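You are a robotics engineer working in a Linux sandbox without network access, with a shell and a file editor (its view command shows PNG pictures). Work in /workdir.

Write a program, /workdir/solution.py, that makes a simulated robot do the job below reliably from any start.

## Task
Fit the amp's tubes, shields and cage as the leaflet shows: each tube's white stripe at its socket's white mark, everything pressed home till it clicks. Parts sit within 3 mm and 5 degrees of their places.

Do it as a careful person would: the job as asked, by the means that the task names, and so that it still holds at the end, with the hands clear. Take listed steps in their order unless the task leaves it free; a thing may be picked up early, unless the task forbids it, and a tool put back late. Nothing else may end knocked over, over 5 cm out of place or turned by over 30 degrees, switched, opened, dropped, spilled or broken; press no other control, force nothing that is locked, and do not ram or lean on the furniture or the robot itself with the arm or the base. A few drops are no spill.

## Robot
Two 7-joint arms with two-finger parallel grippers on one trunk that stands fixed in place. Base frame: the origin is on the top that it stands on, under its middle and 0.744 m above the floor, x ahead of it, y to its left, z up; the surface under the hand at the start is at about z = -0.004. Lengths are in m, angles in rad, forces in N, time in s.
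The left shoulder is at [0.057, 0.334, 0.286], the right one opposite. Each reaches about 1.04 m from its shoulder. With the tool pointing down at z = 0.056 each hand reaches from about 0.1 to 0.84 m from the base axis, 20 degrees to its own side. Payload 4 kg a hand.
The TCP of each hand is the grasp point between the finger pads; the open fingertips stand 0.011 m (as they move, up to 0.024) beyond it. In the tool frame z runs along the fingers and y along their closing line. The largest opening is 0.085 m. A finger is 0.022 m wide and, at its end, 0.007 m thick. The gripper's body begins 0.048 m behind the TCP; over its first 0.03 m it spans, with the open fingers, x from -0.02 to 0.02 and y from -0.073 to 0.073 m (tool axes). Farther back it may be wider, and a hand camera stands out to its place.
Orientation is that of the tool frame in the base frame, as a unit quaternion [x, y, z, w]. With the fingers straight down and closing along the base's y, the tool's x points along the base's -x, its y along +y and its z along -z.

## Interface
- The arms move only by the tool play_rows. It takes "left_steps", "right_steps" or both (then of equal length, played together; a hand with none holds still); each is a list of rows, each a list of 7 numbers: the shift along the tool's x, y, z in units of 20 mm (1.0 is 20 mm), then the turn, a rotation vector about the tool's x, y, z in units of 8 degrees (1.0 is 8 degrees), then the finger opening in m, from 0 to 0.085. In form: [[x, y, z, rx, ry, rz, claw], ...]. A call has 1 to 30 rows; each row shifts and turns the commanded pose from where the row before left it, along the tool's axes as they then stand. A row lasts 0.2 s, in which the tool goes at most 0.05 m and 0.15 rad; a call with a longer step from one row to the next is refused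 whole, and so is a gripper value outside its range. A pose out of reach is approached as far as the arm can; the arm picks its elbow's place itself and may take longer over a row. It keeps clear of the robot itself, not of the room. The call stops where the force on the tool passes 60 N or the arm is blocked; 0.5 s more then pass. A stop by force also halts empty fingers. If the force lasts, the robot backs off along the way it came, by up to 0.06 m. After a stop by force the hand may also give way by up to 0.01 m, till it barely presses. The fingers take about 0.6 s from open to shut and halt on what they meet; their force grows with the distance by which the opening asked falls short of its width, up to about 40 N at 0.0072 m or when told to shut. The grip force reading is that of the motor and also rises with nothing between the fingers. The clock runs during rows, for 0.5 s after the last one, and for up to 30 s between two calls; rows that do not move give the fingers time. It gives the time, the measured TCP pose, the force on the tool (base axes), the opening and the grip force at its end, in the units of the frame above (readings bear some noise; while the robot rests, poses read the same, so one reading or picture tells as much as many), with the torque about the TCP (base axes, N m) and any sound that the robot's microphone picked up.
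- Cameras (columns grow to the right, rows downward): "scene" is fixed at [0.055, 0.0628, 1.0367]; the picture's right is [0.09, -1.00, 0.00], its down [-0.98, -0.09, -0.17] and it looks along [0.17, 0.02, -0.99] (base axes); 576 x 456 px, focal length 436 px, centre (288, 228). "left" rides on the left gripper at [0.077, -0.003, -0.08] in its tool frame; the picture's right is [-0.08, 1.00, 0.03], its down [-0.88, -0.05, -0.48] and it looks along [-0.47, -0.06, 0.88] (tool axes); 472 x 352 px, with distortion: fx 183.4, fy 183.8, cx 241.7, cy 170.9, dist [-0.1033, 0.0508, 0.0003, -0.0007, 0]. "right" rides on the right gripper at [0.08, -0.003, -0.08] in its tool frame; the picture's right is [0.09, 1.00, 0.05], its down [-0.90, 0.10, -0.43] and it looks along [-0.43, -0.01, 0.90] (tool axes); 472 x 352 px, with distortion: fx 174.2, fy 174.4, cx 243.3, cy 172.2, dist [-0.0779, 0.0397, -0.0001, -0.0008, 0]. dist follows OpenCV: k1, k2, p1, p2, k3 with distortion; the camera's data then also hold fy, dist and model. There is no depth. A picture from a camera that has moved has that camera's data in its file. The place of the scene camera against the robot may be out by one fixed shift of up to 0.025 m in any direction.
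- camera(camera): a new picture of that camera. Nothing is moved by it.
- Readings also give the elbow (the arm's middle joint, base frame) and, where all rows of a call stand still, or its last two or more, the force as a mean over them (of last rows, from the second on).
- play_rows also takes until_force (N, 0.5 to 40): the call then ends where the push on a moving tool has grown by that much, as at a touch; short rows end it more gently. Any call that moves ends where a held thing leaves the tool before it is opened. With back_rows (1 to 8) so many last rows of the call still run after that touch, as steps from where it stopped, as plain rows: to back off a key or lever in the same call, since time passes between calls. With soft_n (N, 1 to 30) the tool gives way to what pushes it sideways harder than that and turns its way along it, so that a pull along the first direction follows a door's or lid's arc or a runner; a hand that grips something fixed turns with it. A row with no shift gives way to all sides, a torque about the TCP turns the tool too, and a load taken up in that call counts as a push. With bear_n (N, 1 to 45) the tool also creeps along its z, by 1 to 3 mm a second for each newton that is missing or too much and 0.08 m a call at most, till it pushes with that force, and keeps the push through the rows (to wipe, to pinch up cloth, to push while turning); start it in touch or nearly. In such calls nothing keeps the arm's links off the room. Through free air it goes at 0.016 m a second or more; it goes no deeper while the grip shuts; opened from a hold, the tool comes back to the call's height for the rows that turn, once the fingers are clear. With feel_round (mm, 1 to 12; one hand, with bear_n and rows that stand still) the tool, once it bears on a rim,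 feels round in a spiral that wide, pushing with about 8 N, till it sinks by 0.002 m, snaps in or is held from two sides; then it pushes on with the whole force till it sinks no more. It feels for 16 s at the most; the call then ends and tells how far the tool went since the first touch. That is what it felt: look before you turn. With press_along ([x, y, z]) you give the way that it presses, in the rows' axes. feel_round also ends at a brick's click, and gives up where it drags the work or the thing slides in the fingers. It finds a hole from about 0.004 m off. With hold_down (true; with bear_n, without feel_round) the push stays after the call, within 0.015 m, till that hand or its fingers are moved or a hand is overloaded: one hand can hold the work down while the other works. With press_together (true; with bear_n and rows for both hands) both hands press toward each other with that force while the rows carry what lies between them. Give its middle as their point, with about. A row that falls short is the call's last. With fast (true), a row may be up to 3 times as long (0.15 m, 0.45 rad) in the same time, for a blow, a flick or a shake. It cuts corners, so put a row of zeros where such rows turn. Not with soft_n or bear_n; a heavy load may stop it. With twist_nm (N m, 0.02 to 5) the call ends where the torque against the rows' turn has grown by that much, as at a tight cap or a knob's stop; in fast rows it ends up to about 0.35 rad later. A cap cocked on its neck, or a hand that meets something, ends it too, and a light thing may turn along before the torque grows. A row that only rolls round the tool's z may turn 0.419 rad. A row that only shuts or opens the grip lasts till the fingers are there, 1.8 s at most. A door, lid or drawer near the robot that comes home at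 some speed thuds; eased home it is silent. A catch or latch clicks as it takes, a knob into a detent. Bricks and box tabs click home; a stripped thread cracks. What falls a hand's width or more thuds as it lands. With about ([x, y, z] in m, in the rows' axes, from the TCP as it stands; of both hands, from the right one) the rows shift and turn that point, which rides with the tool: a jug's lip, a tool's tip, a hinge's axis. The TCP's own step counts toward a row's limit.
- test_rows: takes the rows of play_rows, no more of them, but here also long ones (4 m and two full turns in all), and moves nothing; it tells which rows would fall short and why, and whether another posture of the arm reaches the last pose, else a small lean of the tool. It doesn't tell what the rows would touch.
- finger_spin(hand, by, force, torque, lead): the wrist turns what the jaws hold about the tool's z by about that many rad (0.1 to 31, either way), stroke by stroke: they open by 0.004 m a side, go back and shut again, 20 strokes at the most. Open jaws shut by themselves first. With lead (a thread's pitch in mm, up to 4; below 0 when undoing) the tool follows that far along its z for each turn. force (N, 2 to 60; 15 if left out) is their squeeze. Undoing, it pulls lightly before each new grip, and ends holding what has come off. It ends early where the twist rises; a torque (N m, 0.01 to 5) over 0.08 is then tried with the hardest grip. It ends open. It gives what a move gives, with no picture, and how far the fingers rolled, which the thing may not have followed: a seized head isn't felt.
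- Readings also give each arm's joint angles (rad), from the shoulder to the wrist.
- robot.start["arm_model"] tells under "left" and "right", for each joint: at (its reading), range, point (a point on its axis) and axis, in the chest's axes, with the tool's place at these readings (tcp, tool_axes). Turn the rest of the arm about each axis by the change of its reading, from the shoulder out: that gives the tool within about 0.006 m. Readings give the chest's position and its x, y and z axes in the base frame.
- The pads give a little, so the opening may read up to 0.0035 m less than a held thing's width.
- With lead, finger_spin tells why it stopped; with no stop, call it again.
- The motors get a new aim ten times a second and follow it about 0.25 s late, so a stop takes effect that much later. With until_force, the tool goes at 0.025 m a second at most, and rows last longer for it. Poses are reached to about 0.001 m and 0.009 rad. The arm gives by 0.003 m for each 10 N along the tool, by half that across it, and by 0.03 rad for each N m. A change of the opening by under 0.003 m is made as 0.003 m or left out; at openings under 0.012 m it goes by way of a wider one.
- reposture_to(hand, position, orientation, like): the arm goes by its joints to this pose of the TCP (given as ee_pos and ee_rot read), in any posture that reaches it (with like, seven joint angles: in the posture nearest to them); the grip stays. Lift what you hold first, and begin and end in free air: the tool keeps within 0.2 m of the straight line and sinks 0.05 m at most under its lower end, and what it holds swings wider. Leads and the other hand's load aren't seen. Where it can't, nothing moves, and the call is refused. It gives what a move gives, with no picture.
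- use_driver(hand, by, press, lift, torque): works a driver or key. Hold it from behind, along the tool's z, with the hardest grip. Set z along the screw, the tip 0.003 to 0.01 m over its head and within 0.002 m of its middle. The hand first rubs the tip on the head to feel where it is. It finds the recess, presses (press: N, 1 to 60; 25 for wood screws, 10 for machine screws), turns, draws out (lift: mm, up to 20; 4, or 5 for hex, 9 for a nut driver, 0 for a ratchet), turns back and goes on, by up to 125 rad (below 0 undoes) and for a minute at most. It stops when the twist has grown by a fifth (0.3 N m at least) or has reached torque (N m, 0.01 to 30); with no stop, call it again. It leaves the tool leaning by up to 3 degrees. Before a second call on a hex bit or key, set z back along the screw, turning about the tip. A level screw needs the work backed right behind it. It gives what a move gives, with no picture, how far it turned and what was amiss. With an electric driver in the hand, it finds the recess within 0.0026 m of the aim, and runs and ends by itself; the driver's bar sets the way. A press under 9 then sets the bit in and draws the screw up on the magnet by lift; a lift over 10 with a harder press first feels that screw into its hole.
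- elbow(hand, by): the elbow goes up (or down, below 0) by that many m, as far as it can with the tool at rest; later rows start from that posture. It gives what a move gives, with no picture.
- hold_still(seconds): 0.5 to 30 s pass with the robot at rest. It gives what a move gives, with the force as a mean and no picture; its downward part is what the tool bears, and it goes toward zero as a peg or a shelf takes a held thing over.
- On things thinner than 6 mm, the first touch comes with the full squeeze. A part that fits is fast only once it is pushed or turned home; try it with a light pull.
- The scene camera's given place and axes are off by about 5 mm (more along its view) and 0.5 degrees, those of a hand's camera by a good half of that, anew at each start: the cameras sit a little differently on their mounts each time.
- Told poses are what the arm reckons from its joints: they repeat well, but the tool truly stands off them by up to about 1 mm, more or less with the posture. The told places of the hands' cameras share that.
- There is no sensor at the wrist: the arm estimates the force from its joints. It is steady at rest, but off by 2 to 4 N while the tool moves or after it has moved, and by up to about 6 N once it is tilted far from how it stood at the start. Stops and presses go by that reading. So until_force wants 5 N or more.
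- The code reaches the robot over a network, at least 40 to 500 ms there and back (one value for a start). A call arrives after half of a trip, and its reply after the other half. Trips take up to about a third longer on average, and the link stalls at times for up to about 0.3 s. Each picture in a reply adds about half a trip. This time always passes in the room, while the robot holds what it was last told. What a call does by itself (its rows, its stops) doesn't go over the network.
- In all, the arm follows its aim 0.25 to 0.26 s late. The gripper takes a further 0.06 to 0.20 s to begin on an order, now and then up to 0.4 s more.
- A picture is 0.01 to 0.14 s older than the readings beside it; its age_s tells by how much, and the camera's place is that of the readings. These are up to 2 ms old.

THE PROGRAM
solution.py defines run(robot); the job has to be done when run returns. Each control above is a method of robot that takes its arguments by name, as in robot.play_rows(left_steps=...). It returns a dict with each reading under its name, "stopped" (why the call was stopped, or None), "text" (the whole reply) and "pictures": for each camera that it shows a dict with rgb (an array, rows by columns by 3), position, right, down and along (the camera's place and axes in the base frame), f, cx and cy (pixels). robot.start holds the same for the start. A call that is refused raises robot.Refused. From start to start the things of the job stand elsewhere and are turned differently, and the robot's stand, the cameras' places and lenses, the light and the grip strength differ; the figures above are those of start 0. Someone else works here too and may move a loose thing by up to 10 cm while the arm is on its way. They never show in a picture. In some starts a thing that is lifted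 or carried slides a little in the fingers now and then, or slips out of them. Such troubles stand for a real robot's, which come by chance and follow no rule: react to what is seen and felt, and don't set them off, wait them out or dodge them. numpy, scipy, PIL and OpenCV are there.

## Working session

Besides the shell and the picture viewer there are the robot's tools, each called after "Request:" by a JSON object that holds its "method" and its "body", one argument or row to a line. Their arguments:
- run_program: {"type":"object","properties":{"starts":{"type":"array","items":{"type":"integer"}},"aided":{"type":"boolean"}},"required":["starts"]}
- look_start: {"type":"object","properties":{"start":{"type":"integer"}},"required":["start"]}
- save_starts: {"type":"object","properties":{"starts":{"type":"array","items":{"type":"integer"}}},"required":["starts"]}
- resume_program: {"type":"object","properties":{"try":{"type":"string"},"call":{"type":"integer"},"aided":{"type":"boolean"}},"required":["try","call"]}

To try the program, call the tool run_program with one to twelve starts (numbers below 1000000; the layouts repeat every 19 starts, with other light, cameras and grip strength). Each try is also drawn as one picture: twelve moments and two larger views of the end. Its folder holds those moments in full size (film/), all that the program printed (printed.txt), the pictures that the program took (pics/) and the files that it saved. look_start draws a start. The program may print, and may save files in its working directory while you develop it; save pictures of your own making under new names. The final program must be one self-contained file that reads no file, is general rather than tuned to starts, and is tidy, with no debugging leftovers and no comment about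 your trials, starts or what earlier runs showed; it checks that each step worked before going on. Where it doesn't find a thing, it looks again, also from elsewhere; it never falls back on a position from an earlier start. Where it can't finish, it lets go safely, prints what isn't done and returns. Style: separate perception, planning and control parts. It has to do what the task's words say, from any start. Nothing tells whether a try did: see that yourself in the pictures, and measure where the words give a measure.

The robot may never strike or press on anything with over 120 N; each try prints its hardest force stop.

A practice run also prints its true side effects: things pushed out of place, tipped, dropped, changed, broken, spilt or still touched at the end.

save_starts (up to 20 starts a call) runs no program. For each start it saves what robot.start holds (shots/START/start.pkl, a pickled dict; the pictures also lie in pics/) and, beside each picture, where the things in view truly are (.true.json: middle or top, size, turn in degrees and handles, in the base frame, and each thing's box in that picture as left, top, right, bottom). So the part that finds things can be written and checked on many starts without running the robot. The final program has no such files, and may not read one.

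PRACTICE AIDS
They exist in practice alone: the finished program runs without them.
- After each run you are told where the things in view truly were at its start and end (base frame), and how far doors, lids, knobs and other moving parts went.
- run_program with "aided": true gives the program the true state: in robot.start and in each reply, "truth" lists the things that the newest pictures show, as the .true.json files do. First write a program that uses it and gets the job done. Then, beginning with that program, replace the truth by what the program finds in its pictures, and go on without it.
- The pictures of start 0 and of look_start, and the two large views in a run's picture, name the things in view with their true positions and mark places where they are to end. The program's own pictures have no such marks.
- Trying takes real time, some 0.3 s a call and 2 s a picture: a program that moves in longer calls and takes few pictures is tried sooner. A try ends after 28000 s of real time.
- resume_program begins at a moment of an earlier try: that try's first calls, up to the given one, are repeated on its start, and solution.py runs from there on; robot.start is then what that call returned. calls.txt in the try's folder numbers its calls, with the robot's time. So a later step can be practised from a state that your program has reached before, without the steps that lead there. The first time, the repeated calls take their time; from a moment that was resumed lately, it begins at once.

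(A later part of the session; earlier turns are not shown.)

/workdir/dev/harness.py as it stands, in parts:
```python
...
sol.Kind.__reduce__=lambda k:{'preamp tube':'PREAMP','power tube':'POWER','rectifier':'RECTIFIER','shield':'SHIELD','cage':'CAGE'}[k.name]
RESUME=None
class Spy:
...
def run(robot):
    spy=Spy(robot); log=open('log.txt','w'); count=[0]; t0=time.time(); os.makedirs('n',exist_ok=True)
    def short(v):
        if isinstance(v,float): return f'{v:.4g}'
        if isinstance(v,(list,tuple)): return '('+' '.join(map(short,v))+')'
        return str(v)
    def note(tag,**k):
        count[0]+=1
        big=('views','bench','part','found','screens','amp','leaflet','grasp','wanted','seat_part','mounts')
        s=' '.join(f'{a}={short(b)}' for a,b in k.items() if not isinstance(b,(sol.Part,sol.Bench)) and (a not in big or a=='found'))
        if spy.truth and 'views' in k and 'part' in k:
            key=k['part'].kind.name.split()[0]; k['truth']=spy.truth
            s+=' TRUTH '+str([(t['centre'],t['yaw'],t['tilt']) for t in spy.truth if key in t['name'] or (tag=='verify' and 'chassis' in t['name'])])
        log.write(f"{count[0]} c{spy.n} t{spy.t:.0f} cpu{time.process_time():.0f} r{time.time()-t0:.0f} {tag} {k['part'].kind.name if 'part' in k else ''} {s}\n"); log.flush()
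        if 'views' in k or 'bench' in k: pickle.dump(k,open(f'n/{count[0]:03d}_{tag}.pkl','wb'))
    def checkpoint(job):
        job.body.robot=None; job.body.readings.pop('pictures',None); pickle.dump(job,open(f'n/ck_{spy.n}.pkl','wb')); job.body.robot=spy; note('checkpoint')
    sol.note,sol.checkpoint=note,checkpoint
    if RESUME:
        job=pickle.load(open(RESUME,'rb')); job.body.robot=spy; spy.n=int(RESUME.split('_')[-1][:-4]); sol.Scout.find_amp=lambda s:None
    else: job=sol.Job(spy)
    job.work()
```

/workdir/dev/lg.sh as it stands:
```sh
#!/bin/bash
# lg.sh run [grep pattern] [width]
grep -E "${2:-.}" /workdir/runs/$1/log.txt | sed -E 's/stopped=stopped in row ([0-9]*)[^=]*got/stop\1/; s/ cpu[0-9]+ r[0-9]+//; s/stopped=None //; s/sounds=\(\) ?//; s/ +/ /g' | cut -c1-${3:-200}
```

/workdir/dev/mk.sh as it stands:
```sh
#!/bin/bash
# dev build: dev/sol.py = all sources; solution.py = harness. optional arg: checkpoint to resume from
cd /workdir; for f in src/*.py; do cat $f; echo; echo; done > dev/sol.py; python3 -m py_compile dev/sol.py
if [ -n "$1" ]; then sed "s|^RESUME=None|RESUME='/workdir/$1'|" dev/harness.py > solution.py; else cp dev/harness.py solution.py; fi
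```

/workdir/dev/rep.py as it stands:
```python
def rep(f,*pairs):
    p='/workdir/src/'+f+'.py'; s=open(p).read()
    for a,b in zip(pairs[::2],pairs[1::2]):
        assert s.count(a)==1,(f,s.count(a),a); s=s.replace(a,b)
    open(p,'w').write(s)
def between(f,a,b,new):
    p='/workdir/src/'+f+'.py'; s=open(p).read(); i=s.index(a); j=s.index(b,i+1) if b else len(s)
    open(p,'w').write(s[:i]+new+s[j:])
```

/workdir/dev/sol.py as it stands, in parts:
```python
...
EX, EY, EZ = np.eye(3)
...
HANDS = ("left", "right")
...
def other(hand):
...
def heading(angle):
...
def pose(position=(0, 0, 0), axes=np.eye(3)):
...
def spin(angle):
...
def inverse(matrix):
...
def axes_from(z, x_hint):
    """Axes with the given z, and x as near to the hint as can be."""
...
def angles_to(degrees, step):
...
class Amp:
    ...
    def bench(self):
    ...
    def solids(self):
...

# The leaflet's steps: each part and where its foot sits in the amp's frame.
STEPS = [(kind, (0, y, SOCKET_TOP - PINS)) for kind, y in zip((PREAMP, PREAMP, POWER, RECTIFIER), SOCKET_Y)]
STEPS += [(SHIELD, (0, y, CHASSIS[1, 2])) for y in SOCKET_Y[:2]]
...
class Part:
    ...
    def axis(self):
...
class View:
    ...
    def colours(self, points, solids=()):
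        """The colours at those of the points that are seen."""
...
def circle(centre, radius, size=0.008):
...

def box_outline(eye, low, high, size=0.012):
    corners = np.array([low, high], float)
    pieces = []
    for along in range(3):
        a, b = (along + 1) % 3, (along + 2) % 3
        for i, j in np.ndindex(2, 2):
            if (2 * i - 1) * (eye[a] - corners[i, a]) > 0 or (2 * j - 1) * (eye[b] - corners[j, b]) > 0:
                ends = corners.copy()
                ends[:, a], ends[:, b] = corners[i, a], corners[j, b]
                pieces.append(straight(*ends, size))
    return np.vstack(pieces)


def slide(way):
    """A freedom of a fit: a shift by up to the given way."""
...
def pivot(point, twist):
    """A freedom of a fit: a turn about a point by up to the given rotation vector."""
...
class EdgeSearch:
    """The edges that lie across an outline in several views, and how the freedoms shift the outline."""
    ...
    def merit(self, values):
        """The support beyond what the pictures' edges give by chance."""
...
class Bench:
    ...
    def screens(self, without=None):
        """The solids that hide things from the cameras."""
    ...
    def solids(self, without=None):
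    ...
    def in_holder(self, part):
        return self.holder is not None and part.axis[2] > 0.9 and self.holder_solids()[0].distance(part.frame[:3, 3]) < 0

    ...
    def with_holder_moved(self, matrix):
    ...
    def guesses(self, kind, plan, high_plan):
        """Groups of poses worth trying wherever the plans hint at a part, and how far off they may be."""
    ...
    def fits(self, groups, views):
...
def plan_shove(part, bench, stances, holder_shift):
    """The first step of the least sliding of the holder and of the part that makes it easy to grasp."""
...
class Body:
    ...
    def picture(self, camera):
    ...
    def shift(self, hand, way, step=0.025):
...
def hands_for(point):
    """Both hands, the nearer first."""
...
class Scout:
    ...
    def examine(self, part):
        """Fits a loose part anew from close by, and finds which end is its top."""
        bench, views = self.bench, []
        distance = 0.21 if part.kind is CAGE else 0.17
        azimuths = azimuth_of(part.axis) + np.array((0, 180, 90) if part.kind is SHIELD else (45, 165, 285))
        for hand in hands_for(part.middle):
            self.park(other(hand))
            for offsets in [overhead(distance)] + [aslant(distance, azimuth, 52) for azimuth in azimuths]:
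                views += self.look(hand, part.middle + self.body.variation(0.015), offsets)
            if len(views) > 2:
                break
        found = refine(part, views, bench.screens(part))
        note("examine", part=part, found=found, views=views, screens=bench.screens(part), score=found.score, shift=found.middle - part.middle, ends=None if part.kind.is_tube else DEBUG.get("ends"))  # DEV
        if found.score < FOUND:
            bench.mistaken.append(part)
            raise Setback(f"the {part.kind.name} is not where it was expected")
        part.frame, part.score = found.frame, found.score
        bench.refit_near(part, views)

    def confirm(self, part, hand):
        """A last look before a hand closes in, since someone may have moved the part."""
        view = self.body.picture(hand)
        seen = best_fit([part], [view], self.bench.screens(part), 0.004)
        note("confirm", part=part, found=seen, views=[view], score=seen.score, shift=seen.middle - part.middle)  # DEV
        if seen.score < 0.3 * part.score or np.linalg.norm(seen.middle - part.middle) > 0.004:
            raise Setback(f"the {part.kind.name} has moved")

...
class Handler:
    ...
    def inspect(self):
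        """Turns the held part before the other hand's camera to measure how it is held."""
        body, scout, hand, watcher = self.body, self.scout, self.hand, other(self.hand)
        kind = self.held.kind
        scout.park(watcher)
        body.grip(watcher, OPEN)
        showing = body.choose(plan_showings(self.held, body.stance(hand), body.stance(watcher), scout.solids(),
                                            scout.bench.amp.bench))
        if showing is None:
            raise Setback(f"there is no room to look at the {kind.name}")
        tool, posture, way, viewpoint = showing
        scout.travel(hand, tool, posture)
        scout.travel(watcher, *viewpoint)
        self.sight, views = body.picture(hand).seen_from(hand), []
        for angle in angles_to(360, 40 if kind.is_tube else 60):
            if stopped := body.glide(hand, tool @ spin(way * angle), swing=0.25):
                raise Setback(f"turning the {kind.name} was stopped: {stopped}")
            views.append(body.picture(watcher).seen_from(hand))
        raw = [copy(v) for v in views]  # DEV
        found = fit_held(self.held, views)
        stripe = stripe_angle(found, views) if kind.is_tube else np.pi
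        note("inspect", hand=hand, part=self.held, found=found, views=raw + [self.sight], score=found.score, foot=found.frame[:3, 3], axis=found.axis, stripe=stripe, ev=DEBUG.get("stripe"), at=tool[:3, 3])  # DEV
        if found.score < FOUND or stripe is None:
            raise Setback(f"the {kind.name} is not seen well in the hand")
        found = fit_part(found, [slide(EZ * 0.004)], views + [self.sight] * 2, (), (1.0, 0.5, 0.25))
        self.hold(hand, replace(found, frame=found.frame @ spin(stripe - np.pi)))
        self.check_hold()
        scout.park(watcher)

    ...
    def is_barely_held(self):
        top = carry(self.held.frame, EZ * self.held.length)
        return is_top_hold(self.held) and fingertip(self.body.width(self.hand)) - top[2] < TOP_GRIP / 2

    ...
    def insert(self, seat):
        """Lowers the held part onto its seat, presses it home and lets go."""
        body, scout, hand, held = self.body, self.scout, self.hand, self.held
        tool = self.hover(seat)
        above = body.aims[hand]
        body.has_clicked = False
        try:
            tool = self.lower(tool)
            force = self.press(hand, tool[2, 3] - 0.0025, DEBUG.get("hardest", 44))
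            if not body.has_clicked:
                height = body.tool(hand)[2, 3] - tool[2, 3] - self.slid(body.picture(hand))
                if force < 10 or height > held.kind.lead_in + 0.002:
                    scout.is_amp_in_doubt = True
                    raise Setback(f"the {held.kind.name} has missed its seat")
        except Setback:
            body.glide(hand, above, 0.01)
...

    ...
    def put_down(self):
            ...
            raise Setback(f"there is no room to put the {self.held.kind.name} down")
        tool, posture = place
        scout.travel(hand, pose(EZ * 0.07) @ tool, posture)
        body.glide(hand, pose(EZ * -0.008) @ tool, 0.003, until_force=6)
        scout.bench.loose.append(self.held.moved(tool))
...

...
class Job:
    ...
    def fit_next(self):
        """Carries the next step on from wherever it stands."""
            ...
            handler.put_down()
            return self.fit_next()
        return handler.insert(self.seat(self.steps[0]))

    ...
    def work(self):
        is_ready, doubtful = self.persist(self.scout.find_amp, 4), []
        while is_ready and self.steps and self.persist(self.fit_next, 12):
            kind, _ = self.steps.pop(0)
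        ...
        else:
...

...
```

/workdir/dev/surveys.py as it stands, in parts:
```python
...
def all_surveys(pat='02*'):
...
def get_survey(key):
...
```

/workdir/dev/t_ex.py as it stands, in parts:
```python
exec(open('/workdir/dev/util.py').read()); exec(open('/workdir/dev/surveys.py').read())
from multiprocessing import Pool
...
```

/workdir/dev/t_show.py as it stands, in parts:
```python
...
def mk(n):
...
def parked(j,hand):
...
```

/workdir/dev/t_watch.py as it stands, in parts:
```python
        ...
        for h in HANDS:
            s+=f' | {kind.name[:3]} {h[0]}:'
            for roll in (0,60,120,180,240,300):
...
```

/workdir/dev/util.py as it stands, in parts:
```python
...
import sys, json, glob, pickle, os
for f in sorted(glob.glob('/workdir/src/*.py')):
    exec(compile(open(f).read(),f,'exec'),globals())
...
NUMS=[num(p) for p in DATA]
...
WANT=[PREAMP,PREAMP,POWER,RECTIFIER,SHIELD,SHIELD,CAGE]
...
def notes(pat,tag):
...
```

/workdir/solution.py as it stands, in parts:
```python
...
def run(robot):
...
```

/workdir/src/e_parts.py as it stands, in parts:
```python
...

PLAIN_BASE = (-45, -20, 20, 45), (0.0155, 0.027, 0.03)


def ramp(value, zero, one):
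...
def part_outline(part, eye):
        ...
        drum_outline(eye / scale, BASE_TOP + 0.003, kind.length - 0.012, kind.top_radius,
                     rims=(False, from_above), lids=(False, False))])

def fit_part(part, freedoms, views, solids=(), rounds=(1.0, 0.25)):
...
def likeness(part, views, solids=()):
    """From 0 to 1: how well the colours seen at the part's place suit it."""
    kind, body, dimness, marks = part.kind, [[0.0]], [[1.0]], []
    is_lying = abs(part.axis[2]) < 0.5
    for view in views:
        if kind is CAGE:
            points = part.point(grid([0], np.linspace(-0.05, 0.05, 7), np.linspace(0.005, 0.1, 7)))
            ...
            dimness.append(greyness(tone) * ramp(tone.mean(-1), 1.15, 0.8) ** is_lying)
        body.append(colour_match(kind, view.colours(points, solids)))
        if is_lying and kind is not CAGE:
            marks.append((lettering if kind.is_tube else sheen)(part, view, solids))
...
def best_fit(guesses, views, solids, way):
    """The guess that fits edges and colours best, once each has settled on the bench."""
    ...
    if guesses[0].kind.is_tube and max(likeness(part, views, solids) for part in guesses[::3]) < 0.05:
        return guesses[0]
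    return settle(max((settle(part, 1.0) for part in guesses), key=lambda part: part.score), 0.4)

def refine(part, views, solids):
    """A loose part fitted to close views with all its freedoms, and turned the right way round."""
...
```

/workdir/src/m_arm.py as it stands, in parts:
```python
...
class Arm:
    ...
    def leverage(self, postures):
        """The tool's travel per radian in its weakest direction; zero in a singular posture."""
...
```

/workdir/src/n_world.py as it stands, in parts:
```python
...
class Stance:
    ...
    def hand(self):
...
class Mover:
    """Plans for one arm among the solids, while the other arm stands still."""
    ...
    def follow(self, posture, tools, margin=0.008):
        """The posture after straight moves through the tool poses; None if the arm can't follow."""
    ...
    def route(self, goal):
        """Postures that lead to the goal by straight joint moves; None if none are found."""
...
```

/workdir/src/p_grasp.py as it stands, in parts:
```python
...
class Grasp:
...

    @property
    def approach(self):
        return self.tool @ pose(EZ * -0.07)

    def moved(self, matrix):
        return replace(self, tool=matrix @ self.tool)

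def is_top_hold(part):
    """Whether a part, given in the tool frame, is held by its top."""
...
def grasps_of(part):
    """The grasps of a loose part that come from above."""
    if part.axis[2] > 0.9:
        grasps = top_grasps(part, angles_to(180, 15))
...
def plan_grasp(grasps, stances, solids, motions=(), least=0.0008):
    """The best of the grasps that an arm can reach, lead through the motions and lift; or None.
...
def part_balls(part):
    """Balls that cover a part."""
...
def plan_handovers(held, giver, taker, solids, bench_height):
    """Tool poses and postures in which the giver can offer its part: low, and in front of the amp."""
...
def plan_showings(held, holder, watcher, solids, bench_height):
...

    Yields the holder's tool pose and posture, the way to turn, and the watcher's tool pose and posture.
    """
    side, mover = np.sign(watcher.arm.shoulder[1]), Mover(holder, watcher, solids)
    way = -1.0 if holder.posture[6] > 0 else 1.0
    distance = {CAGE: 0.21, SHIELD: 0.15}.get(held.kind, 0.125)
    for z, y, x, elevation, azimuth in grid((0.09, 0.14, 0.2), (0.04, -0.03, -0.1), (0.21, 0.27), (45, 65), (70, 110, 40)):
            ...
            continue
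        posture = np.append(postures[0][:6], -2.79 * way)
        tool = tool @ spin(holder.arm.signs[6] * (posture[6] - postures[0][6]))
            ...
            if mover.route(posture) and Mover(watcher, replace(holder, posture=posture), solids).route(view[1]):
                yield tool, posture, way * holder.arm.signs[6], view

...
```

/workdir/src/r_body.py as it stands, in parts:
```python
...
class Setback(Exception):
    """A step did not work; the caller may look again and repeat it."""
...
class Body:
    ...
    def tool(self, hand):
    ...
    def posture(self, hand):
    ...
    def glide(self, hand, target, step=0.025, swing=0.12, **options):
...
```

```bash
cd /workdir && cat > /tmp/a.py <<'E'
exec(open('/workdir/dev/util.py').read())
np.set_printoptions(precision=2)
def dome_outline(eye, low, high, radius):
    """The silhouette of half an ellipsoid that rises from a height."""
    size = np.array([radius, radius, high - low])
    toward = (eye - low * EZ) / size
    near = 1 / np.linalg.norm(toward)
    arcs = circle(EZ * near, np.sqrt(1 - near ** 2), 0.008 / radius) @ axes_from(toward, EX).T
    return low * EZ + size * arcs[arcs[..., 2].mean(1) > 0]
D=[k for name,k in notes('02[01]*','examine') if k['found'].kind.is_tube and k['found'].score>.2]
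for up in (1,0):
  for kind in (PREAMP,POWER,RECTIFIER):
    K=[k for k in D if k['found'].kind is kind and (k['found'].axis[2]>.9)==up][:8]
    print(kind.name,up,len(K))
    for h in (.006,.008,.010,.012,.014):
        row=[]
        for top in (-.003,-.002,-.001,0,.001,.002):
            r=[]
            for k in K:
                p=k['found']
                s=EdgeSearch(lambda e:p.scale*dome_outline(e/p.scale,kind.length+top-h,kind.length+top,kind.top_radius),p.frame,[slide(EX*.001)],k['views'],k['screens'])
                r.append(s.merit(np.zeros(1)))
            row.append(np.mean(r))
        print(h,np.array(row))
E
python3 /tmp/a.py
```

```text
preamp tube 1 1
0.006 [0.36 0.52 0.46 0.4  0.36 0.27]
0.008 [0.24 0.36 0.49 0.43 0.32 0.34]
0.01 [0.14 0.28 0.38 0.51 0.46 0.37]
0.012 [0.2  0.23 0.11 0.39 0.5  0.47]
0.014 [0.38 0.17 0.09 0.12 0.4  0.49]
power tube 1 8
0.006 [0.37 0.44 0.36 0.22 0.17 0.12]
0.008 [0.21 0.33 0.45 0.39 0.27 0.19]
0.01 [0.13 0.19 0.29 0.43 0.4  0.27]
0.012 [0.11 0.13 0.16 0.28 0.4  0.35]
0.014 [0.11 0.1  0.12 0.15 0.27 0.36]
rectifier 1 8
0.006 [0.28 0.32 0.34 0.39 0.31 0.11]
0.008 [0.15 0.22 0.28 0.3  0.4  0.38]
0.01 [0.11 0.14 0.21 0.26 0.29 0.39]
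0.012 [0.12 0.13 0.12 0.19 0.2  0.26]
0.014 [0.11 0.08 0.12 0.14 0.16 0.19]
preamp tube 0 8
0.006 [ 0.26  0.37  0.23  0.15 -0.05 -0.16]
0.008 [ 0.18  0.32  0.34  0.27  0.07 -0.13]
0.01 [0.1  0.23 0.35 0.38 0.25 0.  ]
0.012 [0.11 0.16 0.28 0.39 0.34 0.15]
0.014 [0.08 0.11 0.18 0.35 0.37 0.25]
power tube 0 8
0.006 [ 0.09  0.2   0.2   0.17 -0.   -0.07]
0.008 [ 0.05  0.18  0.26  0.19  0.11 -0.03]
0.01 [0.07 0.14 0.22 0.27 0.19 0.03]
0.012 [0.04 0.12 0.2  0.25 0.27 0.14]
0.014 [0.06 0.09 0.17 0.21 0.26 0.21]
rectifier 0 8
0.006 [ 0.17  0.24  0.17  0.15 -0.11 -0.13]
0.008 [ 0.19  0.29  0.26  0.24  0.   -0.12]
0.01 [ 0.12  0.25  0.33  0.37  0.14 -0.07]
0.012 [0.11 0.21 0.3  0.4  0.31 0.06]
0.014 [0.09 0.16 0.26 0.36 0.37 0.2 ]
```

```bash
cd /workdir && cat > dev/t_stand.py <<'E'
exec(open('/workdir/dev/util.py').read()); exec(open('/workdir/dev/surveys.py').read())
from multiprocessing import Pool
cv2.setNumThreads(1)
def one(key):
    name,V,b,T,W=get_survey(key)
    if b.holder is None or not W[0].is_tube: return None
    s=''
    for hole in b.amp.scale*HOLDER_HOLES:
        hole=b.holder@pose(hole); true=[k for k,C in T.items() for c in C if np.linalg.norm((c-hole[:3,3])[:2])<.008]
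        sc=[next(b.fits([([Part(k,b.amp.scale,hole)],.004)],V),Part(k,1,hole)).score for k in (PREAMP,POWER,RECTIFIER)]
        if true or max(sc)>.07: s+=' | '+(true[0].name[:3] if true else 'none')+' '+' '.join('%2.0f'%(100*x) for x in sc)
    return s and name+s
with Pool(2) as P:
    for s in P.imap(one,[k for k in all_surveys('02[1-9]*')]):
        if s: print(s,flush=True)
for name,k in notes('02*','examine'):
    p=k['part']
    if p.axis[2]>.9 and p.kind.is_tube: print(name,p.kind.name[:3],*('%2.0f'%(100*refine(replace(p,kind=q,score=0),k['views'],k['screens']).score) for q in (PREAMP,POWER,RECTIFIER)),end=' ; ')
E
python3 dev/t_stand.py > /tmp/before.txt
python3 - <<'E'
exec(open('/workdir/dev/rep.py').read())
rep('cc_edges','''def box_outline''','''def dome_outline(eye, low, high, radius):
    """The silhouette of half an ellipsoid that rises along z from one height to another."""
    size = np.array([radius, radius, high - low])
    toward = (eye - low * EZ) / size
    near = min(1 / np.linalg.norm(toward), 0.9)
    arcs = circle(EZ * near, np.sqrt(1 - near ** 2), 0.006 / radius) @ axes_from(toward, EX).T
    return low * EZ + size * arcs[arcs[..., 2].mean(1) > 0]


def box_outline''')
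rep('e_parts','''                     rims=(False, from_above), lids=(False, False))])''','''                     rims=(False, from_above), lids=(False, False)),
        dome_outline(eye / scale, kind.length - 0.01, kind.length + 0.0005, kind.top_radius)[:99 * part.is_standing]])''',
'''    is_lying = abs(part.axis[2]) < 0.5
    for view in views:''','''    is_lying = abs(part.axis[2]) < 0.5
    light = HOLDER_GLOW if kind is POWER and part.is_standing else 1
    for view in views:''','''view.colours(points, solids)))
        if is_lying''','''view.colours(points, solids) / light))
        if is_lying''','''PLAIN_BASE = (-45, -20, 20, 45), (0.0155, 0.027, 0.03)
''','''PLAIN_BASE = (-45, -20, 20, 45), (0.0155, 0.027, 0.03)
HOLDER_GLOW = np.array([1.15, 0.88, 0.58])
''')
rep('b_kit','''    @property
    def middle(self):''','''    @property
    def is_standing(self):
        return self.axis[2] > 0.9

    @property
    def middle(self):''')
rep('f_bench','part.axis[2] > 0.9 and self.holder_solids','part.is_standing and self.holder_solids')
rep('p_grasp','    if part.axis[2] > 0.9:','    if part.is_standing:')
E
python3 dev/t_stand.py > /tmp/after.txt; cat /tmp/before.txt; echo; echo; cat /tmp/after.txt
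```

```text
0 | rec 12  0 42
2 | rec 11 15 28 | pre 23 10  0 | pow 10 37  0
3 | rec 13  0 42 | none 11  3  0
4 | rec 13  0 34
5 | pow 18 19  0
6 | none  9  2  0
7 | pow 13 34  0
8 | pow 20 24  0 | rec 17  0 45
12 | pow 17 37  0
13 | pow  8 28  0 | rec 13  0 16
14 | pow  0 32  0
15 | none  4  8  0 | rec 21  0 52
16 | rec 18  0 49
18 | pow  9 23  0
22 | rec 22  0 37 | none  7  0  0
021_start40/004 | rec 17  0 49 | pre 40  0  0 | pow  0 31  0
021_start40/024 | rec 17  0 49 | pow  7 27  0
021_start40/052 | rec 18  0 48 | pow  7 30  0
021_start41/004 | rec  7  0 37
021_start46/004 | pow 10 21  0 | rec 12  0 44
021_start51/004 | pow 11 16  0 | rec 12  0 35
021_start51/005 | pow 14 12  0 | rec 17  0 39
021_start51/009 | pow 10 23  0 | rec 15  0 41
021_start51/033 | pow 18 18  0 | rec 15  0 39
021_start51/059 | pow 14 21  0 | rec 16  0 44
021_start51/065 | pow 18 18  0 | rec 13  0 37
021_start51/087 | rec 14  0 40
021_start51/093 | rec 12  0 42
021_start52/004 | pow  3 30  0
021_start53/004 | rec 15  0 52
021_start54/004 | rec 24  0 39
020_start0/081 rec  5  4 42 ; 020_start12/067 pow 17 34  0 ; 020_start4/101 rec 11  0 50 ; 020_start5/053 pow 16 28  5 ; 020_start7/069 pow 10 30  0 ; 021_start40/005 pre 23  4  1 ; 021_start40/047 pow  9 33  0 ; 021_start40/053 pow  8 29  0 ; 021_start40/069 rec 15  9 46 ; 021_start41/084 rec  8  0 37 ; 021_start46/057 pow 10 28  0 ; 021_start46/073 rec  6  7 48 ; 021_start51/054 pow  9 23  0 ; 021_start51/060 pow  8 27  0 ; 021_start51/066 pow 11 16  0 ; 021_start51/082 rec 14  0 47 ; 021_start51/088 rec 16  0 40 ; 021_start51/094 rec 10  0 37 ; 021_start52/064 pow  3 38  0 ; 021_start53/082 rec 15 12 40 ; 021_start54/069 rec 18  0 48 ; 

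0 | rec 11  6 46
2 | rec 12 13 32 | pre 26 12  0 | pow 10 47  0
3 | rec  8  7 42 | none 10  4  0
4 | rec 15 10 37
5 | pow 15 42  0
7 | pow 10 42  0
8 | pow 16 46  0 | rec 15  0 44
12 | pow 14 47  0
13 | pow  6 29  0 | rec 11 18 17
14 | pow  0 44  0
15 | none  1  8  0 | rec 15  0 52
16 | rec 14  0 48
18 | pow 10 40  0
22 | rec 18  8 38 | none  7  2  0
021_start40/004 | rec 13  0 48 | pre 40  9  0 | pow  0 46  0
021_start40/024 | rec 13  0 52 | pow  7 44  0
021_start40/052 | rec 16  0 51 | pow  6 43  0
021_start41/004 | rec  7  0 39
021_start46/004 | pow  7 42  0 | rec 11  0 43
021_start51/004 | pow 11 36  0 | rec 13  0 34
021_start51/005 | pow  9 35  0 | rec  9  0 39
021_start51/009 | pow  8 41  0 | rec 14  0 42
021_start51/033 | pow 14 39  0 | rec 13  4 39
021_start51/059 | pow 11 38  0 | rec 14  0 42
021_start51/065 | pow 13 36  0 | rec  9  0 38
021_start51/087 | rec 12  0 40
021_start51/093 | rec  9  0 39
021_start52/004 | pow  6 28  0
021_start53/004 | rec 13  0 48
021_start54/004 | rec 18 16 39
020_start0/081 rec  5  4 42 ; 020_start12/067 pow 16 46  0 ; 020_start4/101 rec  6  3 51 ; 020_start5/053 pow 11 44  3 ; 020_start7/069 pow  5 46  0 ; 021_start40/005 pre 23  6  1 ; 021_start40/047 pow  4 46  0 ; 021_start40/053 pow  9 49  0 ; 021_start40/069 rec 13  8 47 ; 021_start41/084 rec  7  4 41 ; 021_start46/057 pow  2 45  0 ; 021_start46/073 rec  8  9 48 ; 021_start51/054 pow  6 42  0 ; 021_start51/060 pow  7 39  0 ; 021_start51/066 pow  5 41  0 ; 021_start51/082 rec 10  1 38 ; 021_start51/088 rec 10  3 36 ; 021_start51/094 rec 12  3 40 ; 021_start52/064 pow  4 36  0 ; 021_start53/082 rec 10 11 44 ; 021_start54/069 rec 12 12 43 ; 
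```

```bash
cd /workdir && python3 - <<'E'
exec(open('/workdir/dev/rep.py').read())
rep('s_scout','''        view = self.body.picture(hand)
        seen = best_fit([part], [view], self.bench.screens(part), 0.004)
        note("confirm", part=part, found=seen, views=[view], score=seen.score, shift=seen.middle - part.middle)  # DEV
        if seen.score < 0.3 * part.score or np.linalg.norm(seen.middle - part.middle) > 0.004:
''','''        views = [self.body.picture(hand)]
        seen = fit_part(part, [slide(0.002 * way) for way in (EX, EY)], views)
        note("confirm", part=part, found=seen, views=views, score=seen.score, like=likeness(seen, views), shift=seen.middle - part.middle)  # DEV
        if seen.score + 0.25 * np.sqrt(likeness(seen, views)) < 0.3:
''','''        if found.score < FOUND:
            bench.mistaken''','''        rivals = [refine(Part(kind, part.scale, part.frame), views, bench.screens(part)).score
                  for kind in TUBES if part.kind.is_tube and kind is not part.kind]
        if found.score < max(rivals + [FOUND]):
            bench.mistaken''')
rep('b_kit','''
# The leaflet's steps''','''TUBES = (PREAMP, POWER, RECTIFIER)

# The leaflet's steps''')
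rep('e_parts','''        return guesses[0]
''','''        return replace(guesses[0], score=0.0)
''')
E
cat > /tmp/a.py <<'E'
exec(open('/workdir/dev/util.py').read())
np.set_printoptions(precision=2)
rng=np.random.default_rng(0); A=[];B=[]
def val(p,views):
    seen = fit_part(p, [slide(0.002 * way) for way in (EX, EY)], views); return seen.score + 0.25 * np.sqrt(likeness(seen, views))
for name,k in notes('02[01]*','confirm'):
    p=k['part']; A.append((val(p,k['views']),name))
    B.append(val(p.moved(pose(.035*heading(rng.uniform(0,6.3)))@expm(pivot(p.middle,EZ*rng.uniform(-1,1)))),k['views']))
print(sorted(A)[:8]); print(np.percentile(B,[50,75,90,95,99,100]))
E
python3 /tmp/a.py
```

```text
[(np.float64(0.39464916836942593), '021_start39/174'), (np.float64(0.40126903365484495), '021_start52/131'), (np.float64(0.4455983357435628), '021_start44/125'), (np.float64(0.45486988227026715), '021_start48/059'), (np.float64(0.48228304784631204), '021_start52/066'), (np.float64(0.49388821575512176), '021_start39/180'), (np.float64(0.4946442255552339), '021_start47/142'), (np.float64(0.5077749091920969), '021_start47/089')]
[0.11 0.21 0.27 0.3  0.33 0.37]
```

```bash
cd /workdir && python3 - <<'E'
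exec(open('/workdir/dev/rep.py').read())
rep('p_grasp','''    Yields the holder's tool pose and posture, the way to turn, and the watcher's tool pose and posture.''','''    Yields a tool pose with its posture for each of the two; the holder's last joint is wound back.''',
'''    way = -1.0 if holder.posture[6] > 0 else 1.0
''','','-2.79 * way)','np.copysign(2.79, holder.posture[6]))','yield tool, posture, way * holder.arm.signs[6], view','yield (tool, posture), view')
rep('t_hands','''        tool, posture, way, viewpoint = showing
''','''        (tool, posture), viewpoint = showing
''','''        for angle in angles_to(360, 40 if kind.is_tube else 60):
            if stopped := body.glide(hand, tool @ spin(way * angle), swing=0.25):
                raise Setback(f"turning the {kind.name} was stopped: {stopped}")
''','''        for angle in angles_to(360, 40 if kind.is_tube else 60):
            body.swing(hand, np.append(posture[:6], posture[6] - np.copysign(angle, posture[6])))
''','< TOP_GRIP / 2','< 0.7 * TOP_GRIP','at=tool[:3, 3])','at=tool[:3, 3], drift=np.abs(body.posture(hand) - posture)[:6].max())',
'''        tool, posture = place
''','''        tool, posture = place
        note("putdown", hand=hand, at=self.held.moved(tool).middle)  # DEV
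''')
s=open('src/r_body.py').read().replace('_swing','swing'); open('src/r_body.py','w').write(s)
rep('r_body','b=like)','b=like, text=str(refusal)[:40])')
rep('u_job','''            return self.fit_next()
        return handler.insert''','''            raise Setback(f"the {wanted[0].name} has to be gripped anew")
        handler.insert''','self.fit_next, 12','self.fit_next, 16')
E
cat src/c_view.py | sed -n 1,150p; cat dev/t_pick.py >/dev/null
```

```text
# ======================================================================================
# Perception: pictures
# ======================================================================================

@lru_cache(64)
def mount_pose(*values):
    return pose(values[:3], turn(values[3:]))


class View:
    """A picture with its camera. `mount` corrects the told place of the camera.

    `drift` is how many pixels the whole picture may be off against the frame that it is used in.
    """

    def __init__(self, data, camera, mount=None):
        self.camera, self.tools, self.blockers = camera, {}, np.empty((0, 4))
        self.drift = 0.0
        self.rgb = np.asarray(data["rgb"])[..., :3].astype(np.uint8)
        axes = np.column_stack([data["right"], data["down"], data["along"]])
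        self.told = pose(data["position"], Rotation.from_matrix(axes).as_matrix())
        self.mount = np.zeros(6) if mount is None else mount
        self.focal = np.array([data["f"], data.get("fy", data["f"])], float)
        self.centre = np.array([data["cx"], data["cy"]], float)
        self.dist = np.array(data.get("dist", np.zeros(5)), float)

    def frame(self, mount=None):
        return self.told @ mount_pose(*(self.mount if mount is None else mount))

    @property
    def eye(self):
        return self.frame()[:3, 3]

    def project(self, points, mount=None):
        """Pixels of points; those behind the camera land far outside the picture."""
        local = carry(inverse(self.frame(mount)), points)
        depth = np.maximum(local[..., 2], 1e-4)
        x, y = (np.clip(local[..., i] / depth, -4, 4) for i in (0, 1))
        k1, k2, p1, p2, k3 = self.dist
        r2 = np.minimum(x * x + y * y, 5.0)
        gain = 1 + r2 * (k1 + r2 * (k2 + r2 * k3))
        bent = np.stack([x * gain + 2 * p1 * x * y + p2 * (r2 + 2 * x * x),
                         y * gain + 2 * p2 * x * y + p1 * (r2 + 2 * y * y)], -1)
        return np.where(local[..., 2:] > 0.01, bent * self.focal + self.centre, -1e3)

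    def rays(self, pixels):
        matrix = np.array([[self.focal[0], 0, self.centre[0]],
                           [0, self.focal[1], self.centre[1]], [0, 0, 1]])
        flat = cv2.undistortPointsIter(np.asarray(pixels, float).reshape(-1, 1, 2), matrix, self.dist,
                                       None, None, (cv2.TERM_CRITERIA_COUNT, 30, 0))[:, 0]
        return unit(np.column_stack([flat, np.ones(len(flat))])) @ self.frame()[:3, :3].T

    def inside(self, pixels, border=2):
        return ((pixels > border) & (pixels < np.array(self.rgb.shape[1::-1]) - 1 - border)).all(-1)

    @cached_property
    def robot_range(self):
        """For each pixel the distance to the robot's own arms and hands, or 9 m."""
        rows, columns = self.rgb.shape[:2]
        pixels = grid(np.arange(0.5, rows, 2), np.arange(0.5, columns, 2))[:, ::-1]
        rays = self.rays(pixels).astype(np.float32)
        nearest = np.full(len(rays), 9, np.float32)
        for ball in self.blockers:
            offset, radius = ball[:3] - self.eye, ball[3] + 0.002
            distance = np.linalg.norm(offset)
            if distance > radius + 0.002:
                hit = rays @ np.float32(offset) > np.sqrt(distance ** 2 - radius ** 2)
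                nearest[hit] = np.minimum(nearest[hit], distance - radius)
        nearest = cv2.morphologyEx(nearest.reshape(-1, (columns + 1) // 2), cv2.MORPH_OPEN, disc(4))
        return cv2.resize(nearest, (columns, rows), interpolation=cv2.INTER_NEAREST)

    def sees(self, points, solids=()):
        """Which points lie in the picture, hidden neither by the robot nor by the solids."""
        pixels = self.project(points)
        seen = self.inside(pixels) & (sample(self.robot_range, pixels) > np.linalg.norm(points - self.eye, axis=-1))
        if len(solids) and seen.any():
            low, high = points[seen].min(0), points[seen].max(0)
            shares = np.linspace(0, 1, 12)
            path = self.eye + shares[:, None] * ((low + high) / 2 - self.eye)
            cone = shares * np.linalg.norm(high - low) / 2 + np.linalg.norm(path[1] - path[0]) / 2
            for solid in solids:
                if (solid.distance(path) < cone).any():
                    seen[seen] = ~solid.hides(self.eye, points[seen])
        return seen

    @cached_property
    def tone(self):
        """The picture's colours as multiples of the bench top's, which removes cast and exposure."""
        bench = grid(np.arange(0, 0.56, 0.01), np.arange(-0.48, 0.5, 0.01), [0.0])
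        pixels = self.project(bench[self.sees(bench)])
        colours = sample(self.rgb, pixels) if len(pixels) > 100 else self.rgb.reshape(-1, 3)
        colours = colours.astype(np.float32) + 2
        level = colours.mean(1, keepdims=True)
        return (self.rgb.astype(np.float32) + 2) / (np.median(colours / level, axis=0) * np.median(level))

    def seen_from(self, hand):
        """The same view in the frame of a hand's tool as that stood."""
        view = copy(self)
        view.tone, view.robot_range = self.tone, self.robot_range
        view.told = inverse(self.tools[hand]) @ self.told
        view.drift = 0.0 if hand == self.camera else 1.5
        return view

    def colours(self, points, solids=()):
        """The colours at those of the points that are seen."""
        return sample(self.tone, self.project(points[self.sees(points, solids)]))

    def plan_view(self, sheet, solids=()):
        """The colours at the points of a sheet, and which of them are seen."""
        return sample(self.tone, self.project(sheet)), self.sees(sheet, solids)


def sheet_at(frame, reach, step):
    """A square of points in the frame's xy plane; the first index runs along x."""
    reach = np.broadcast_to(reach, 2)
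    x, y = (np.arange(-round(r / step), round(r / step) + 1) * step for r in reach)
    return carry(frame, grid(x, y, [0.0])).reshape(len(x), len(y), 3)


def disc(radius):
    return cv2.getStructuringElement(cv2.MORPH_ELLIPSE, (2 * radius + 1,) * 2)


def blur(image, sigma):
    return cv2.GaussianBlur(np.float32(image), (0, 0), sigma)


def correlate(image, kernel):
    return cv2.filter2D(np.float32(image), -1, np.float32(kernel), borderType=cv2.BORDER_CONSTANT)


def peaks(image, spacing, floor):
    """Indices of the local maxima above the floor, the highest first."""
    found = np.argwhere((image == ndimage.maximum_filter(image, 2 * spacing + 1)) & (image > floor))
    return found[np.argsort(-image[tuple(found.T)])]


def summit(before, middle, after):
    """Offset of the top of a parabola through three neighbouring values."""
    return np.clip(0.5 * (after - before) / np.maximum(2 * middle - before - after, 1e-9), -1, 1)


def sample(image, pixels):
    """Bilinear samples of an image; zero outside it."""
    shape = pixels.shape[:-1]
    flat = pixels.reshape(-1, 2).astype(np.float32)
    count = len(flat)
    flat = np.vstack([flat, np.zeros((-count % 512 or 512, 2), np.float32)]).reshape(-1, 512, 2)
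    values = cv2.remap(image, flat, None, cv2.INTER_LINEAR)
    return values.reshape((-1,) + image.shape[2:])[:count].reshape(shape + image.shape[2:])
```

```bash
cd /workdir && sed -i 's|sol.Scout.find_amp=lambda s:None|sol.Scout.find_amp=lambda s:None\n        for a in job.body.arms.values(): a.low[5]=0.2|' dev/harness.py && sed -i 's|^RESUME=None|RESUME=None\n#EXTRA|' dev/harness.py && dev/mk.sh runs/021_start53/n/ck_722.pkl && sed -i 's|^#EXTRA|sol.DEBUG["hardest"]=8|' solution.py
```

```text
(no output)
```

Request:
{"method": "resume_program", "body": {
  "try": "021_start53",
  "call": 722,
  "aided": true
}}

```text
start 53: the program ran to its end; ended at 1661 s after 81 calls; force stops 0; side effects: none; picture: runs/022_start53/film.png
truly, at the start (base frame, m): preamp tube middle [0.185, 0.223, 0.01], turned -106.0 degrees; preamp tube middle [0.455, 0.214, 0.01], turned 165.0 degrees; power tube middle [0.316, 0.269, 0.011], turned -88.0 degrees; rectifier tube middle [0.233, 0.303, 0.052], turned 61.0 degrees; tube shield middle [0.315, -0.197, 0.014], turned -19.0 degrees; tube shield middle [0.189, -0.223, 0.014], turned 108.0 degrees; tube cage middle [0.456, -0.269, 0.021], turned 16.0 degrees; leaflet middle [0.595, 0.054, 0.137], turned -86.0 degrees; amp chassis middle [0.344, 0.036, 0.058], turned -86.0 degrees; black tone knob middle [0.401, 0.392, 0.004], turned -85.0 degrees; tube holder middle [0.261, 0.309, 0.007], turned -79.0 degrees; gold volume knob middle [0.322, 0.416, 0.004], turned -113.0 degrees; soapbar pickup middle [0.371, 0.485, 0.01], turned -12.0 degrees; black tone knob middle [0.239, 0.39, 0.004], turned -39.0 degrees
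truly, at the end (base frame, m): preamp tube middle [0.311, 0.137, 0.091], turned -84.0 degrees; preamp tube middle [0.315, 0.077, 0.092], turned -85.0 degrees; power tube middle [0.32, 0.001, 0.099], turned -87.0 degrees; rectifier tube middle [0.324, -0.056, 0.103], turned -88.0 degrees; tube shield middle [0.31, 0.137, 0.094], turned 34.0 degrees; tube shield middle [0.315, 0.077, 0.094], turned 82.0 degrees; tube cage middle [0.322, -0.027, 0.107], turned -86.0 degrees; black tone knob middle [0.401, 0.392, 0.004], turned -85.0 degrees; soapbar pickup middle [0.371, 0.485, 0.01], turned -12.0 degrees; gold volume knob middle [0.322, 0.416, 0.004], turned -113.0 degrees; soapbar pickup middle [0.28, 0.517, 0.01], turned -17.0 degrees; black tone knob middle [0.239, 0.39, 0.004], turned -39.0 degrees; tube holder middle [0.261, 0.309, 0.007], turned -69.0 degrees; soapbar pickup middle [0.179, 0.488, 0.01], turned -37.0 degrees; gold volume knob middle [0.138, 0.365, 0.004], turned -105.0 degrees
All parts have clicked home.
```

```bash
cd /workdir && dev/lg.sh 022_start53 . 260 | sed 's/TRUTH.*//'; sed -n 738,765p runs/022_start53/calls.txt | tr '\n' ';'
```

```text
1 c722 t0 checkpoint 
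2 c722 t0 checkpoint 
3 c730 t1522 offer cage hand=right score=0.6621 shift=[-0.0004 -0.0004 0.0002] 
4 c736 t1532 offer cage hand=right score=0.662 shift=[-0.0002 0.0001 -0. ] 
5 c740 t1538 reach hand=left short=0.0001558 force=[ 0.2 -1.7 -0.1]
6 c741 t1540 shut hand=left width=0.0505 expected=0.05056 force=[ 0.3 -1.8 0. ]
7 c745 t1550 refused hand=left a=[ 0.915 0.23 -0.061 2.349 -2.004 0.485 0.89 ] b=[ 1.2766 -0.1511 -0.0478 2.0397 0.05 0.8192 2.5333] text=it found no way there; nothing moved
8 c745 t1550 refused hand=left a=[ 0.915 0.23 -0.061 2.349 -2.004 0.485 0.89 ] b=[ 1.0958 0.0394 -0.0544 2.1943 -0.977 0.6521 1.7117] text=it found no way there; nothing moved
9 c763 t1590 inspect cage hand=left score=0.6421 foot=[ 0.0005 -0.0002 0.093 ] axis=[ 0.0002 0.0003 -1. ] stripe=3.142 ev=None at=[ 0.1964 -0.0026 0.2216] drift=0.186 
10 c764 t1590 hold cage hand=left slid=0 match=0.5973329 
11 c768 t1599 hold cage hand=left slid=0 match=0.6552006 
12 c768 t1599 hover cage hand=left offset=[0. 0. 0.] expect=[ 0.3225 -0.0272 0.228 ] 
13 c770 t1604 hold cage hand=left slid=0 match=0.41746652 
14 c772 t1607 lower spot=[0. 0. 0.] height=0.002636 force=[-0.7 0.7 -2.2] click=False off=[-0.0002 0.0001 0.0026]
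15 c775 t1610 pressed pushes=[-2. 2. 7. 10.] click=False force=[-1.7 1.7 10.2] over=0.004836
16 c777 t1610 hold cage hand=left slid=0 match=0.36899176 
17 c791 t1627 event call=play_rows heard=snap L=(0.322 -0.0277 0.1804) R=(0.3797 -0.3996 0.3604)
18 c791 t1627 pressed pushes=[ 1. 4. 7. 11. 15. 18. 22. 24. 27. 30.] click=True force=[-3.4 1.5 30.2] over=0.006112
19 c792 t1628 event call=play_rows heard=None stopped=stopped in row 1 (left hand): the held thing left the tool; the commanded pose is now the measured one L=(0.3217 -0.0241 0.1807) R=(0.3798 -0.3996 0.3602)
20 c794 t1631 checkpoint 
21 c800 t1656 verify cage score=0.6564 shift=[ 0.0005 -0.0001 0. ] stripe=0 followed=(0.4953 0.0004693) 
22 c800 t1656 checkpoint 
738 1534.2 s play_rows;739 1535.1 s play_rows;740 1538.3 s play_rows;741 1539.8 s play_rows;742 1541.0 s play_rows;743 1542.8 s play_rows;744 1548.4 s reposture_to;745 1550.4 s play_rows;746 1554.2 s reposture_to;747 1557.5 s reposture_to;748 1563.0 s reposture_to;749 1565.0 s reposture_to;750 1568.2 s reposture_to;751 1568.3 s camera;752 1569.2 s reposture_to;753 1569.3 s camera;754 1573.4 s reposture_to;755 1573.5 s camera;756 1577.5 s reposture_to;757 1577.6 s camera;758 1581.5 s reposture_to;759 1581.7 s camera;760 1585.6 s reposture_to;761 1585.8 s camera;762 1589.7 s reposture_to;763 1589.8 s camera;764 1590.1 s camera;765 1593.4 s reposture_to;
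```

```bash
cd /workdir && cat > dev/t_rate.py <<'E'
import re,sys,glob
for f in sorted(glob.glob(f'/workdir/runs/{sys.argv[1]}/log.txt')):
    L=[l.split() for l in open(f)]; out=[]; stage=0
    for l in L:
        if l[5]=='inspect': stage=0; out.append('|')
        if l[5]=='hold':
            s=float(re.search(r'slid=(\S+)',' '.join(l))[1]); out.append('IHLPPPP'[stage]+(f'{s*1000:.1f}' if abs(s)>.001 else '')); stage+=1
    if any(len(o)>1 for o in out): print(f.split('/')[3],' '.join(out))
E
python3 dev/t_rate.py '021*'
```

```text
021_start39 | I6.8 | I H L | I H2.4 | I2.0 | I H L | I1.6 | I4.0 | I H L | I-1.2 | I H8.0 | I H9.6 | I | I H4.8 | I1.2 | I H L | I H L | I H L | I3.6 | I H L
021_start41 | I H L | I H4.8 | I H L | I H2.8 | I H L | I H2.4 | I H L | I H-3.2 | I H L | I H L | I H L
021_start44 | I H L | I H L | I H L | I H4.0 | I | I1.2 | I H4.4 | I H7.2 | I | I H L | I H L | I H L P-7.2 | I H3.6 | I1.6 | I H L P-6.4
021_start51 | I H L | I H L | I H L | I H L | I-4.0 | I-2.4 | I H L | I-4.8 | I H-2.4 | I H L | I8.0 | I H L
021_start52 | I H L | I H1.6 | I H1.2 | I H2.4 | I H L | I H L | I H L | I H L | I H L | I H L
```

```bash
cd /workdir && python3 - <<'E'
exec(open('/workdir/dev/rep.py').read())
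rep('t_hands','''            body.swing(hand, np.append(posture[:6], posture[6] - np.copysign(angle, posture[6])))
''','''            body.roll(hand, tool, posture, -np.copysign(angle, posture[6]))
''')
rep('r_body','''    def swing(self''','''    def roll(self, hand, tool, posture, angle):
        """Turns the last joint by an angle from a posture, and fetches the elbow back if it has wandered."""
        aim = tool @ spin(self.arms[hand].signs[6] * angle)
        note("roll", q=self.posture(hand), drift=np.abs(self.posture(hand) - posture)[:6].max(), lev=self.arms[hand].leverage(self.posture(hand))[0])  # DEV
        if np.abs(self.posture(hand) - posture)[:6].max() > 0.5:
            self.swing(hand, np.append(posture[:6], posture[6] + angle), aim)
        elif stopped := self.glide(hand, aim, swing=0.25):
            raise Setback(f"the {hand} hand was stopped as it turned: {stopped}")

    def swing(self''')
E
cat > dev/final.py <<'E'
import glob,re,subprocess,sys
out=[]
for f in sorted(glob.glob('/workdir/src/*.py')):
    out.append(''.join(l for l in open(f) if not l.rstrip().endswith('# DEV')).rstrip('\n')+'\n')
s='\n\n'.join(out).replace('DEBUG.get("hardest", 44)','44')
assert 'DEBUG' not in s and 'note(' not in s and 'checkpoint' not in s
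p=sys.argv[1] if len(sys.argv)>1 else '/workdir/solution.py'
open(p,'w').write(s); compile(s,p,'exec')
print(len(s.splitlines()),'lines; long:',[i+1 for i,l in enumerate(s.splitlines()) if len(l)>120])
subprocess.run(['python3','/workdir/dev/names.py',p])
E
python3 dev/final.py /tmp/final.py
cat > dev/t_pick.py <<'E'
exec(open('/workdir/dev/t_show.py').read().split('def one')[0])
def one(n):
    j=mk(n); body=j.body; s=f'{n} '; hs=np.zeros(3); sc=j.scout; P={h:parked(j,h) for h in HANDS}
    st=lambda part:{h:P[h] for h in hands_for(part.middle)}
    for kind in WANT:
      for it in range(4):
        opts=[]
        for part in [p for p in sc.bench.loose if p.kind is kind]:
            g=plan_grasp(grasps_of(part),st(part),sc.solids(part, 0))
            opts.append((g.cost if g else 99,part,g))
        if not opts: break
        c,part,g=min(opts,key=lambda o:o[0]); 
        if c>1.5 or it: s+=f' {kind.name[:3]} '+(f'{c:.1f}{g.hand[0]}' if g else f'NONE')
        if c>2.5:
            t=time.time(); sh=plan_shove(part,sc.bench,st(part),hs)
            if sh:
                s+=f" [{'P' if sh.part else 'H'}{sh.grasp.hand[0]} {sh.grasp.cost:.1f} {sh.shift[0]*1e3:.0f},{sh.shift[1]*1e3:.0f},{np.degrees(sh.shift[2]):.0f} {time.time()-t:.0f}s]"
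                if sh.part: part.frame=sh.motions[-1]@part.frame
                else: sc.bench=sc.bench.with_holder_moved(sh.motions[-1]); hs+=sh.shift
                continue
            s+=f' [FAIL {time.time()-t:.0f}s]'
        sc.bench.loose.remove(part)
        if g:
            h=g.hand; 
            if Mover(replace(P[h],width=g.opening),P[other(h)],sc.solids()).route(g.posture) is None: s+=' NOROUTE'
            held=part.moved(inverse(g.tool)); q=Mover(P[h],P[other(h)],[]).follow(g.posture,[g.tool,pose(EZ*.07)@g.tool])
            G=replace(P[h],posture=q,width=g.width,load=part_balls(held))
            if not is_top_hold(held):
                t=time.time(); o=list(islice(plan_handovers(held,G,P[other(h)],sc.solids(),sc.bench.amp.bench),2))
                s+=f' ({kind.name[:3]} ho{len(o)} z{held.moved(o[0][0]).middle[2] if o else 0:.2f} {time.time()-t:.0f}s)'*(len(o)<2 or time.time()-t>5 or held.moved(o[0][0]).middle[2]>.17).__int__()
        break
    return s
with Pool(2) as PP:
    for s in PP.imap(one,list(map(int,sys.argv[1:])) or NUMS): print(s,flush=True)
E
python3 dev/t_pick.py
```

```text
undefined {}
unused {'angle_between': 52}
long [1023, 1140]
2685 lines; long: [192, 879, 1023, 1051, 1089, 1140, 1190, 1227, 1802, 1844, 1977, 2293]
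0  pre 2.9l [Hl 0.4 -18,3,0 0s] pre 0.2l cag NONE [Pr 0.1 0,0,30 1s] cag 0.2r (cag ho2 z0.21 0s)
1  (pre ho2 z0.21 0s) (pre ho2 z0.21 0s) (rec ho2 z0.21 0s) (cag ho2 z0.21 0s)
2  cag 1.6r (cag ho2 z0.20 1s)
3  (pre ho2 z0.20 0s) (cag ho2 z0.20 1s)
4  pre NONE [Hl 0.4 -17,-6,10 0s] pre 1.1r pow 3.4l [Pl 0.1 0,0,60 1s] pow 1.0l (shi ho2 z0.21 0s) (cag ho2 z0.21 1s)
5  rec 3.6l [Hl 0.3 3,18,0 0s] rec 0.3l (shi ho2 z0.20 0s) cag NONE [Pr 0.1 -20,-22,0 1s] cag 0.7r (cag ho2 z0.20 0s)
6  (pre ho2 z0.21 0s) pre 2.4l (shi ho2 z0.21 0s) (shi ho2 z0.21 0s) (cag ho2 z0.21 3s)
7  (pre ho2 z0.20 0s) (shi ho2 z0.20 0s) (cag ho2 z0.20 2s)
8  pre 1.6l (pre ho2 z0.21 0s) (cag ho2 z0.21 0s)
9  pre NONE [Pl 0.8 -27,-14,0 0s] pre 1.0r pre NONE [Pl 0.5 44,-23,0 0s] pre 0.7l rec 3.6l [Pl 0.1 -50,-2,0 0s] rec 0.9l (cag ho2 z0.21 0s)
10  pre 1.8r (pre ho2 z0.20 0s) pre NONE [Pl 1.3 33,37,0 2s] pre 0.4l (pre ho2 z0.20 0s) rec NONE [Hl 0.6 0,0,20 0s] rec 1.6r (shi ho2 z0.20 0s) (cag ho2 z0.20 0s)
11  pre NONE [Hl 1.0 -13,12,-20 1s] pre 0.4l rec NONE [Pl 1.3 -80,-1,0 2s] rec 0.9l (cag ho2 z0.20 2s)
12  pre 1.5r (pre ho2 z0.20 0s) pre NONE [Hr 1.0 -2,-18,0 0s] pre 0.7l (shi ho2 z0.20 0s) shi 1.8l cag NONE [Pr 0.1 0,-15,30 1s] cag 0.7r (cag ho2 z0.20 1s)
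13  pre 1.6l rec NONE [Hl 1.0 18,1,0 2s] rec 0.2l (shi ho2 z0.20 0s) (cag ho2 z0.20 2s)
14  (cag ho2 z0.21 2s)
15  pre 2.2l pow 4.1l [Hr 1.5 0,0,20 0s] pow 0.3l
16  pre 2.4l cag NONE [Pr 0.1 -7,-13,30 1s] cag 0.6r
17  pre 4.1l [Pl 0.2 22,45,0 1s] pre 0.4l pow 2.5l rec 3.4l [Hl 0.2 0,0,-20 0s] rec 0.6l (cag ho2 z0.20 0s)
18  pre NONE [Hl 0.9 0,0,20 7s] pre NONE [Pl 1.3 15,-0,-60 4s] pre 0.4l (pre ho2 z0.20 0s) rec 1.6l (rec ho2 z0.20 0s) (cag ho2 z0.20 2s)
20  (pre ho2 z0.21 0s) (pre ho2 z0.21 0s) pow NONE [Pl 0.7 -11,28,0 1s] pow 0.2l (pow ho2 z0.21 0s) (rec ho2 z0.21 0s) (cag ho2 z0.21 0s)
22  (pre ho2 z0.20 0s) (pow ho2 z0.20 0s) (cag ho2 z0.20 1s)
28  pre NONE [Pl 0.8 -26,-14,0 0s] pre 1.0l pre NONE [Hl 0.9 -35,8,0 0s] pre 0.3l pow 3.2l [Pl 0.1 9,12,0 0s] pow 0.2l rec 3.1l [Hl 0.4 10,15,-10 0s] rec 0.8l (rec ho2 z0.21 0s) (cag ho2 z0.21 0s)
```

```bash
cd /workdir && python3 - <<'E'
exec(open('/workdir/dev/rep.py').read())
between('a_head','def angle_between','def heading','')
E
dev/mk.sh; df -h /workdir | tail -1; du -sh runs
```

```text
/dev/vda        252G  8.3G   73G  11% /
5.8G	runs
```

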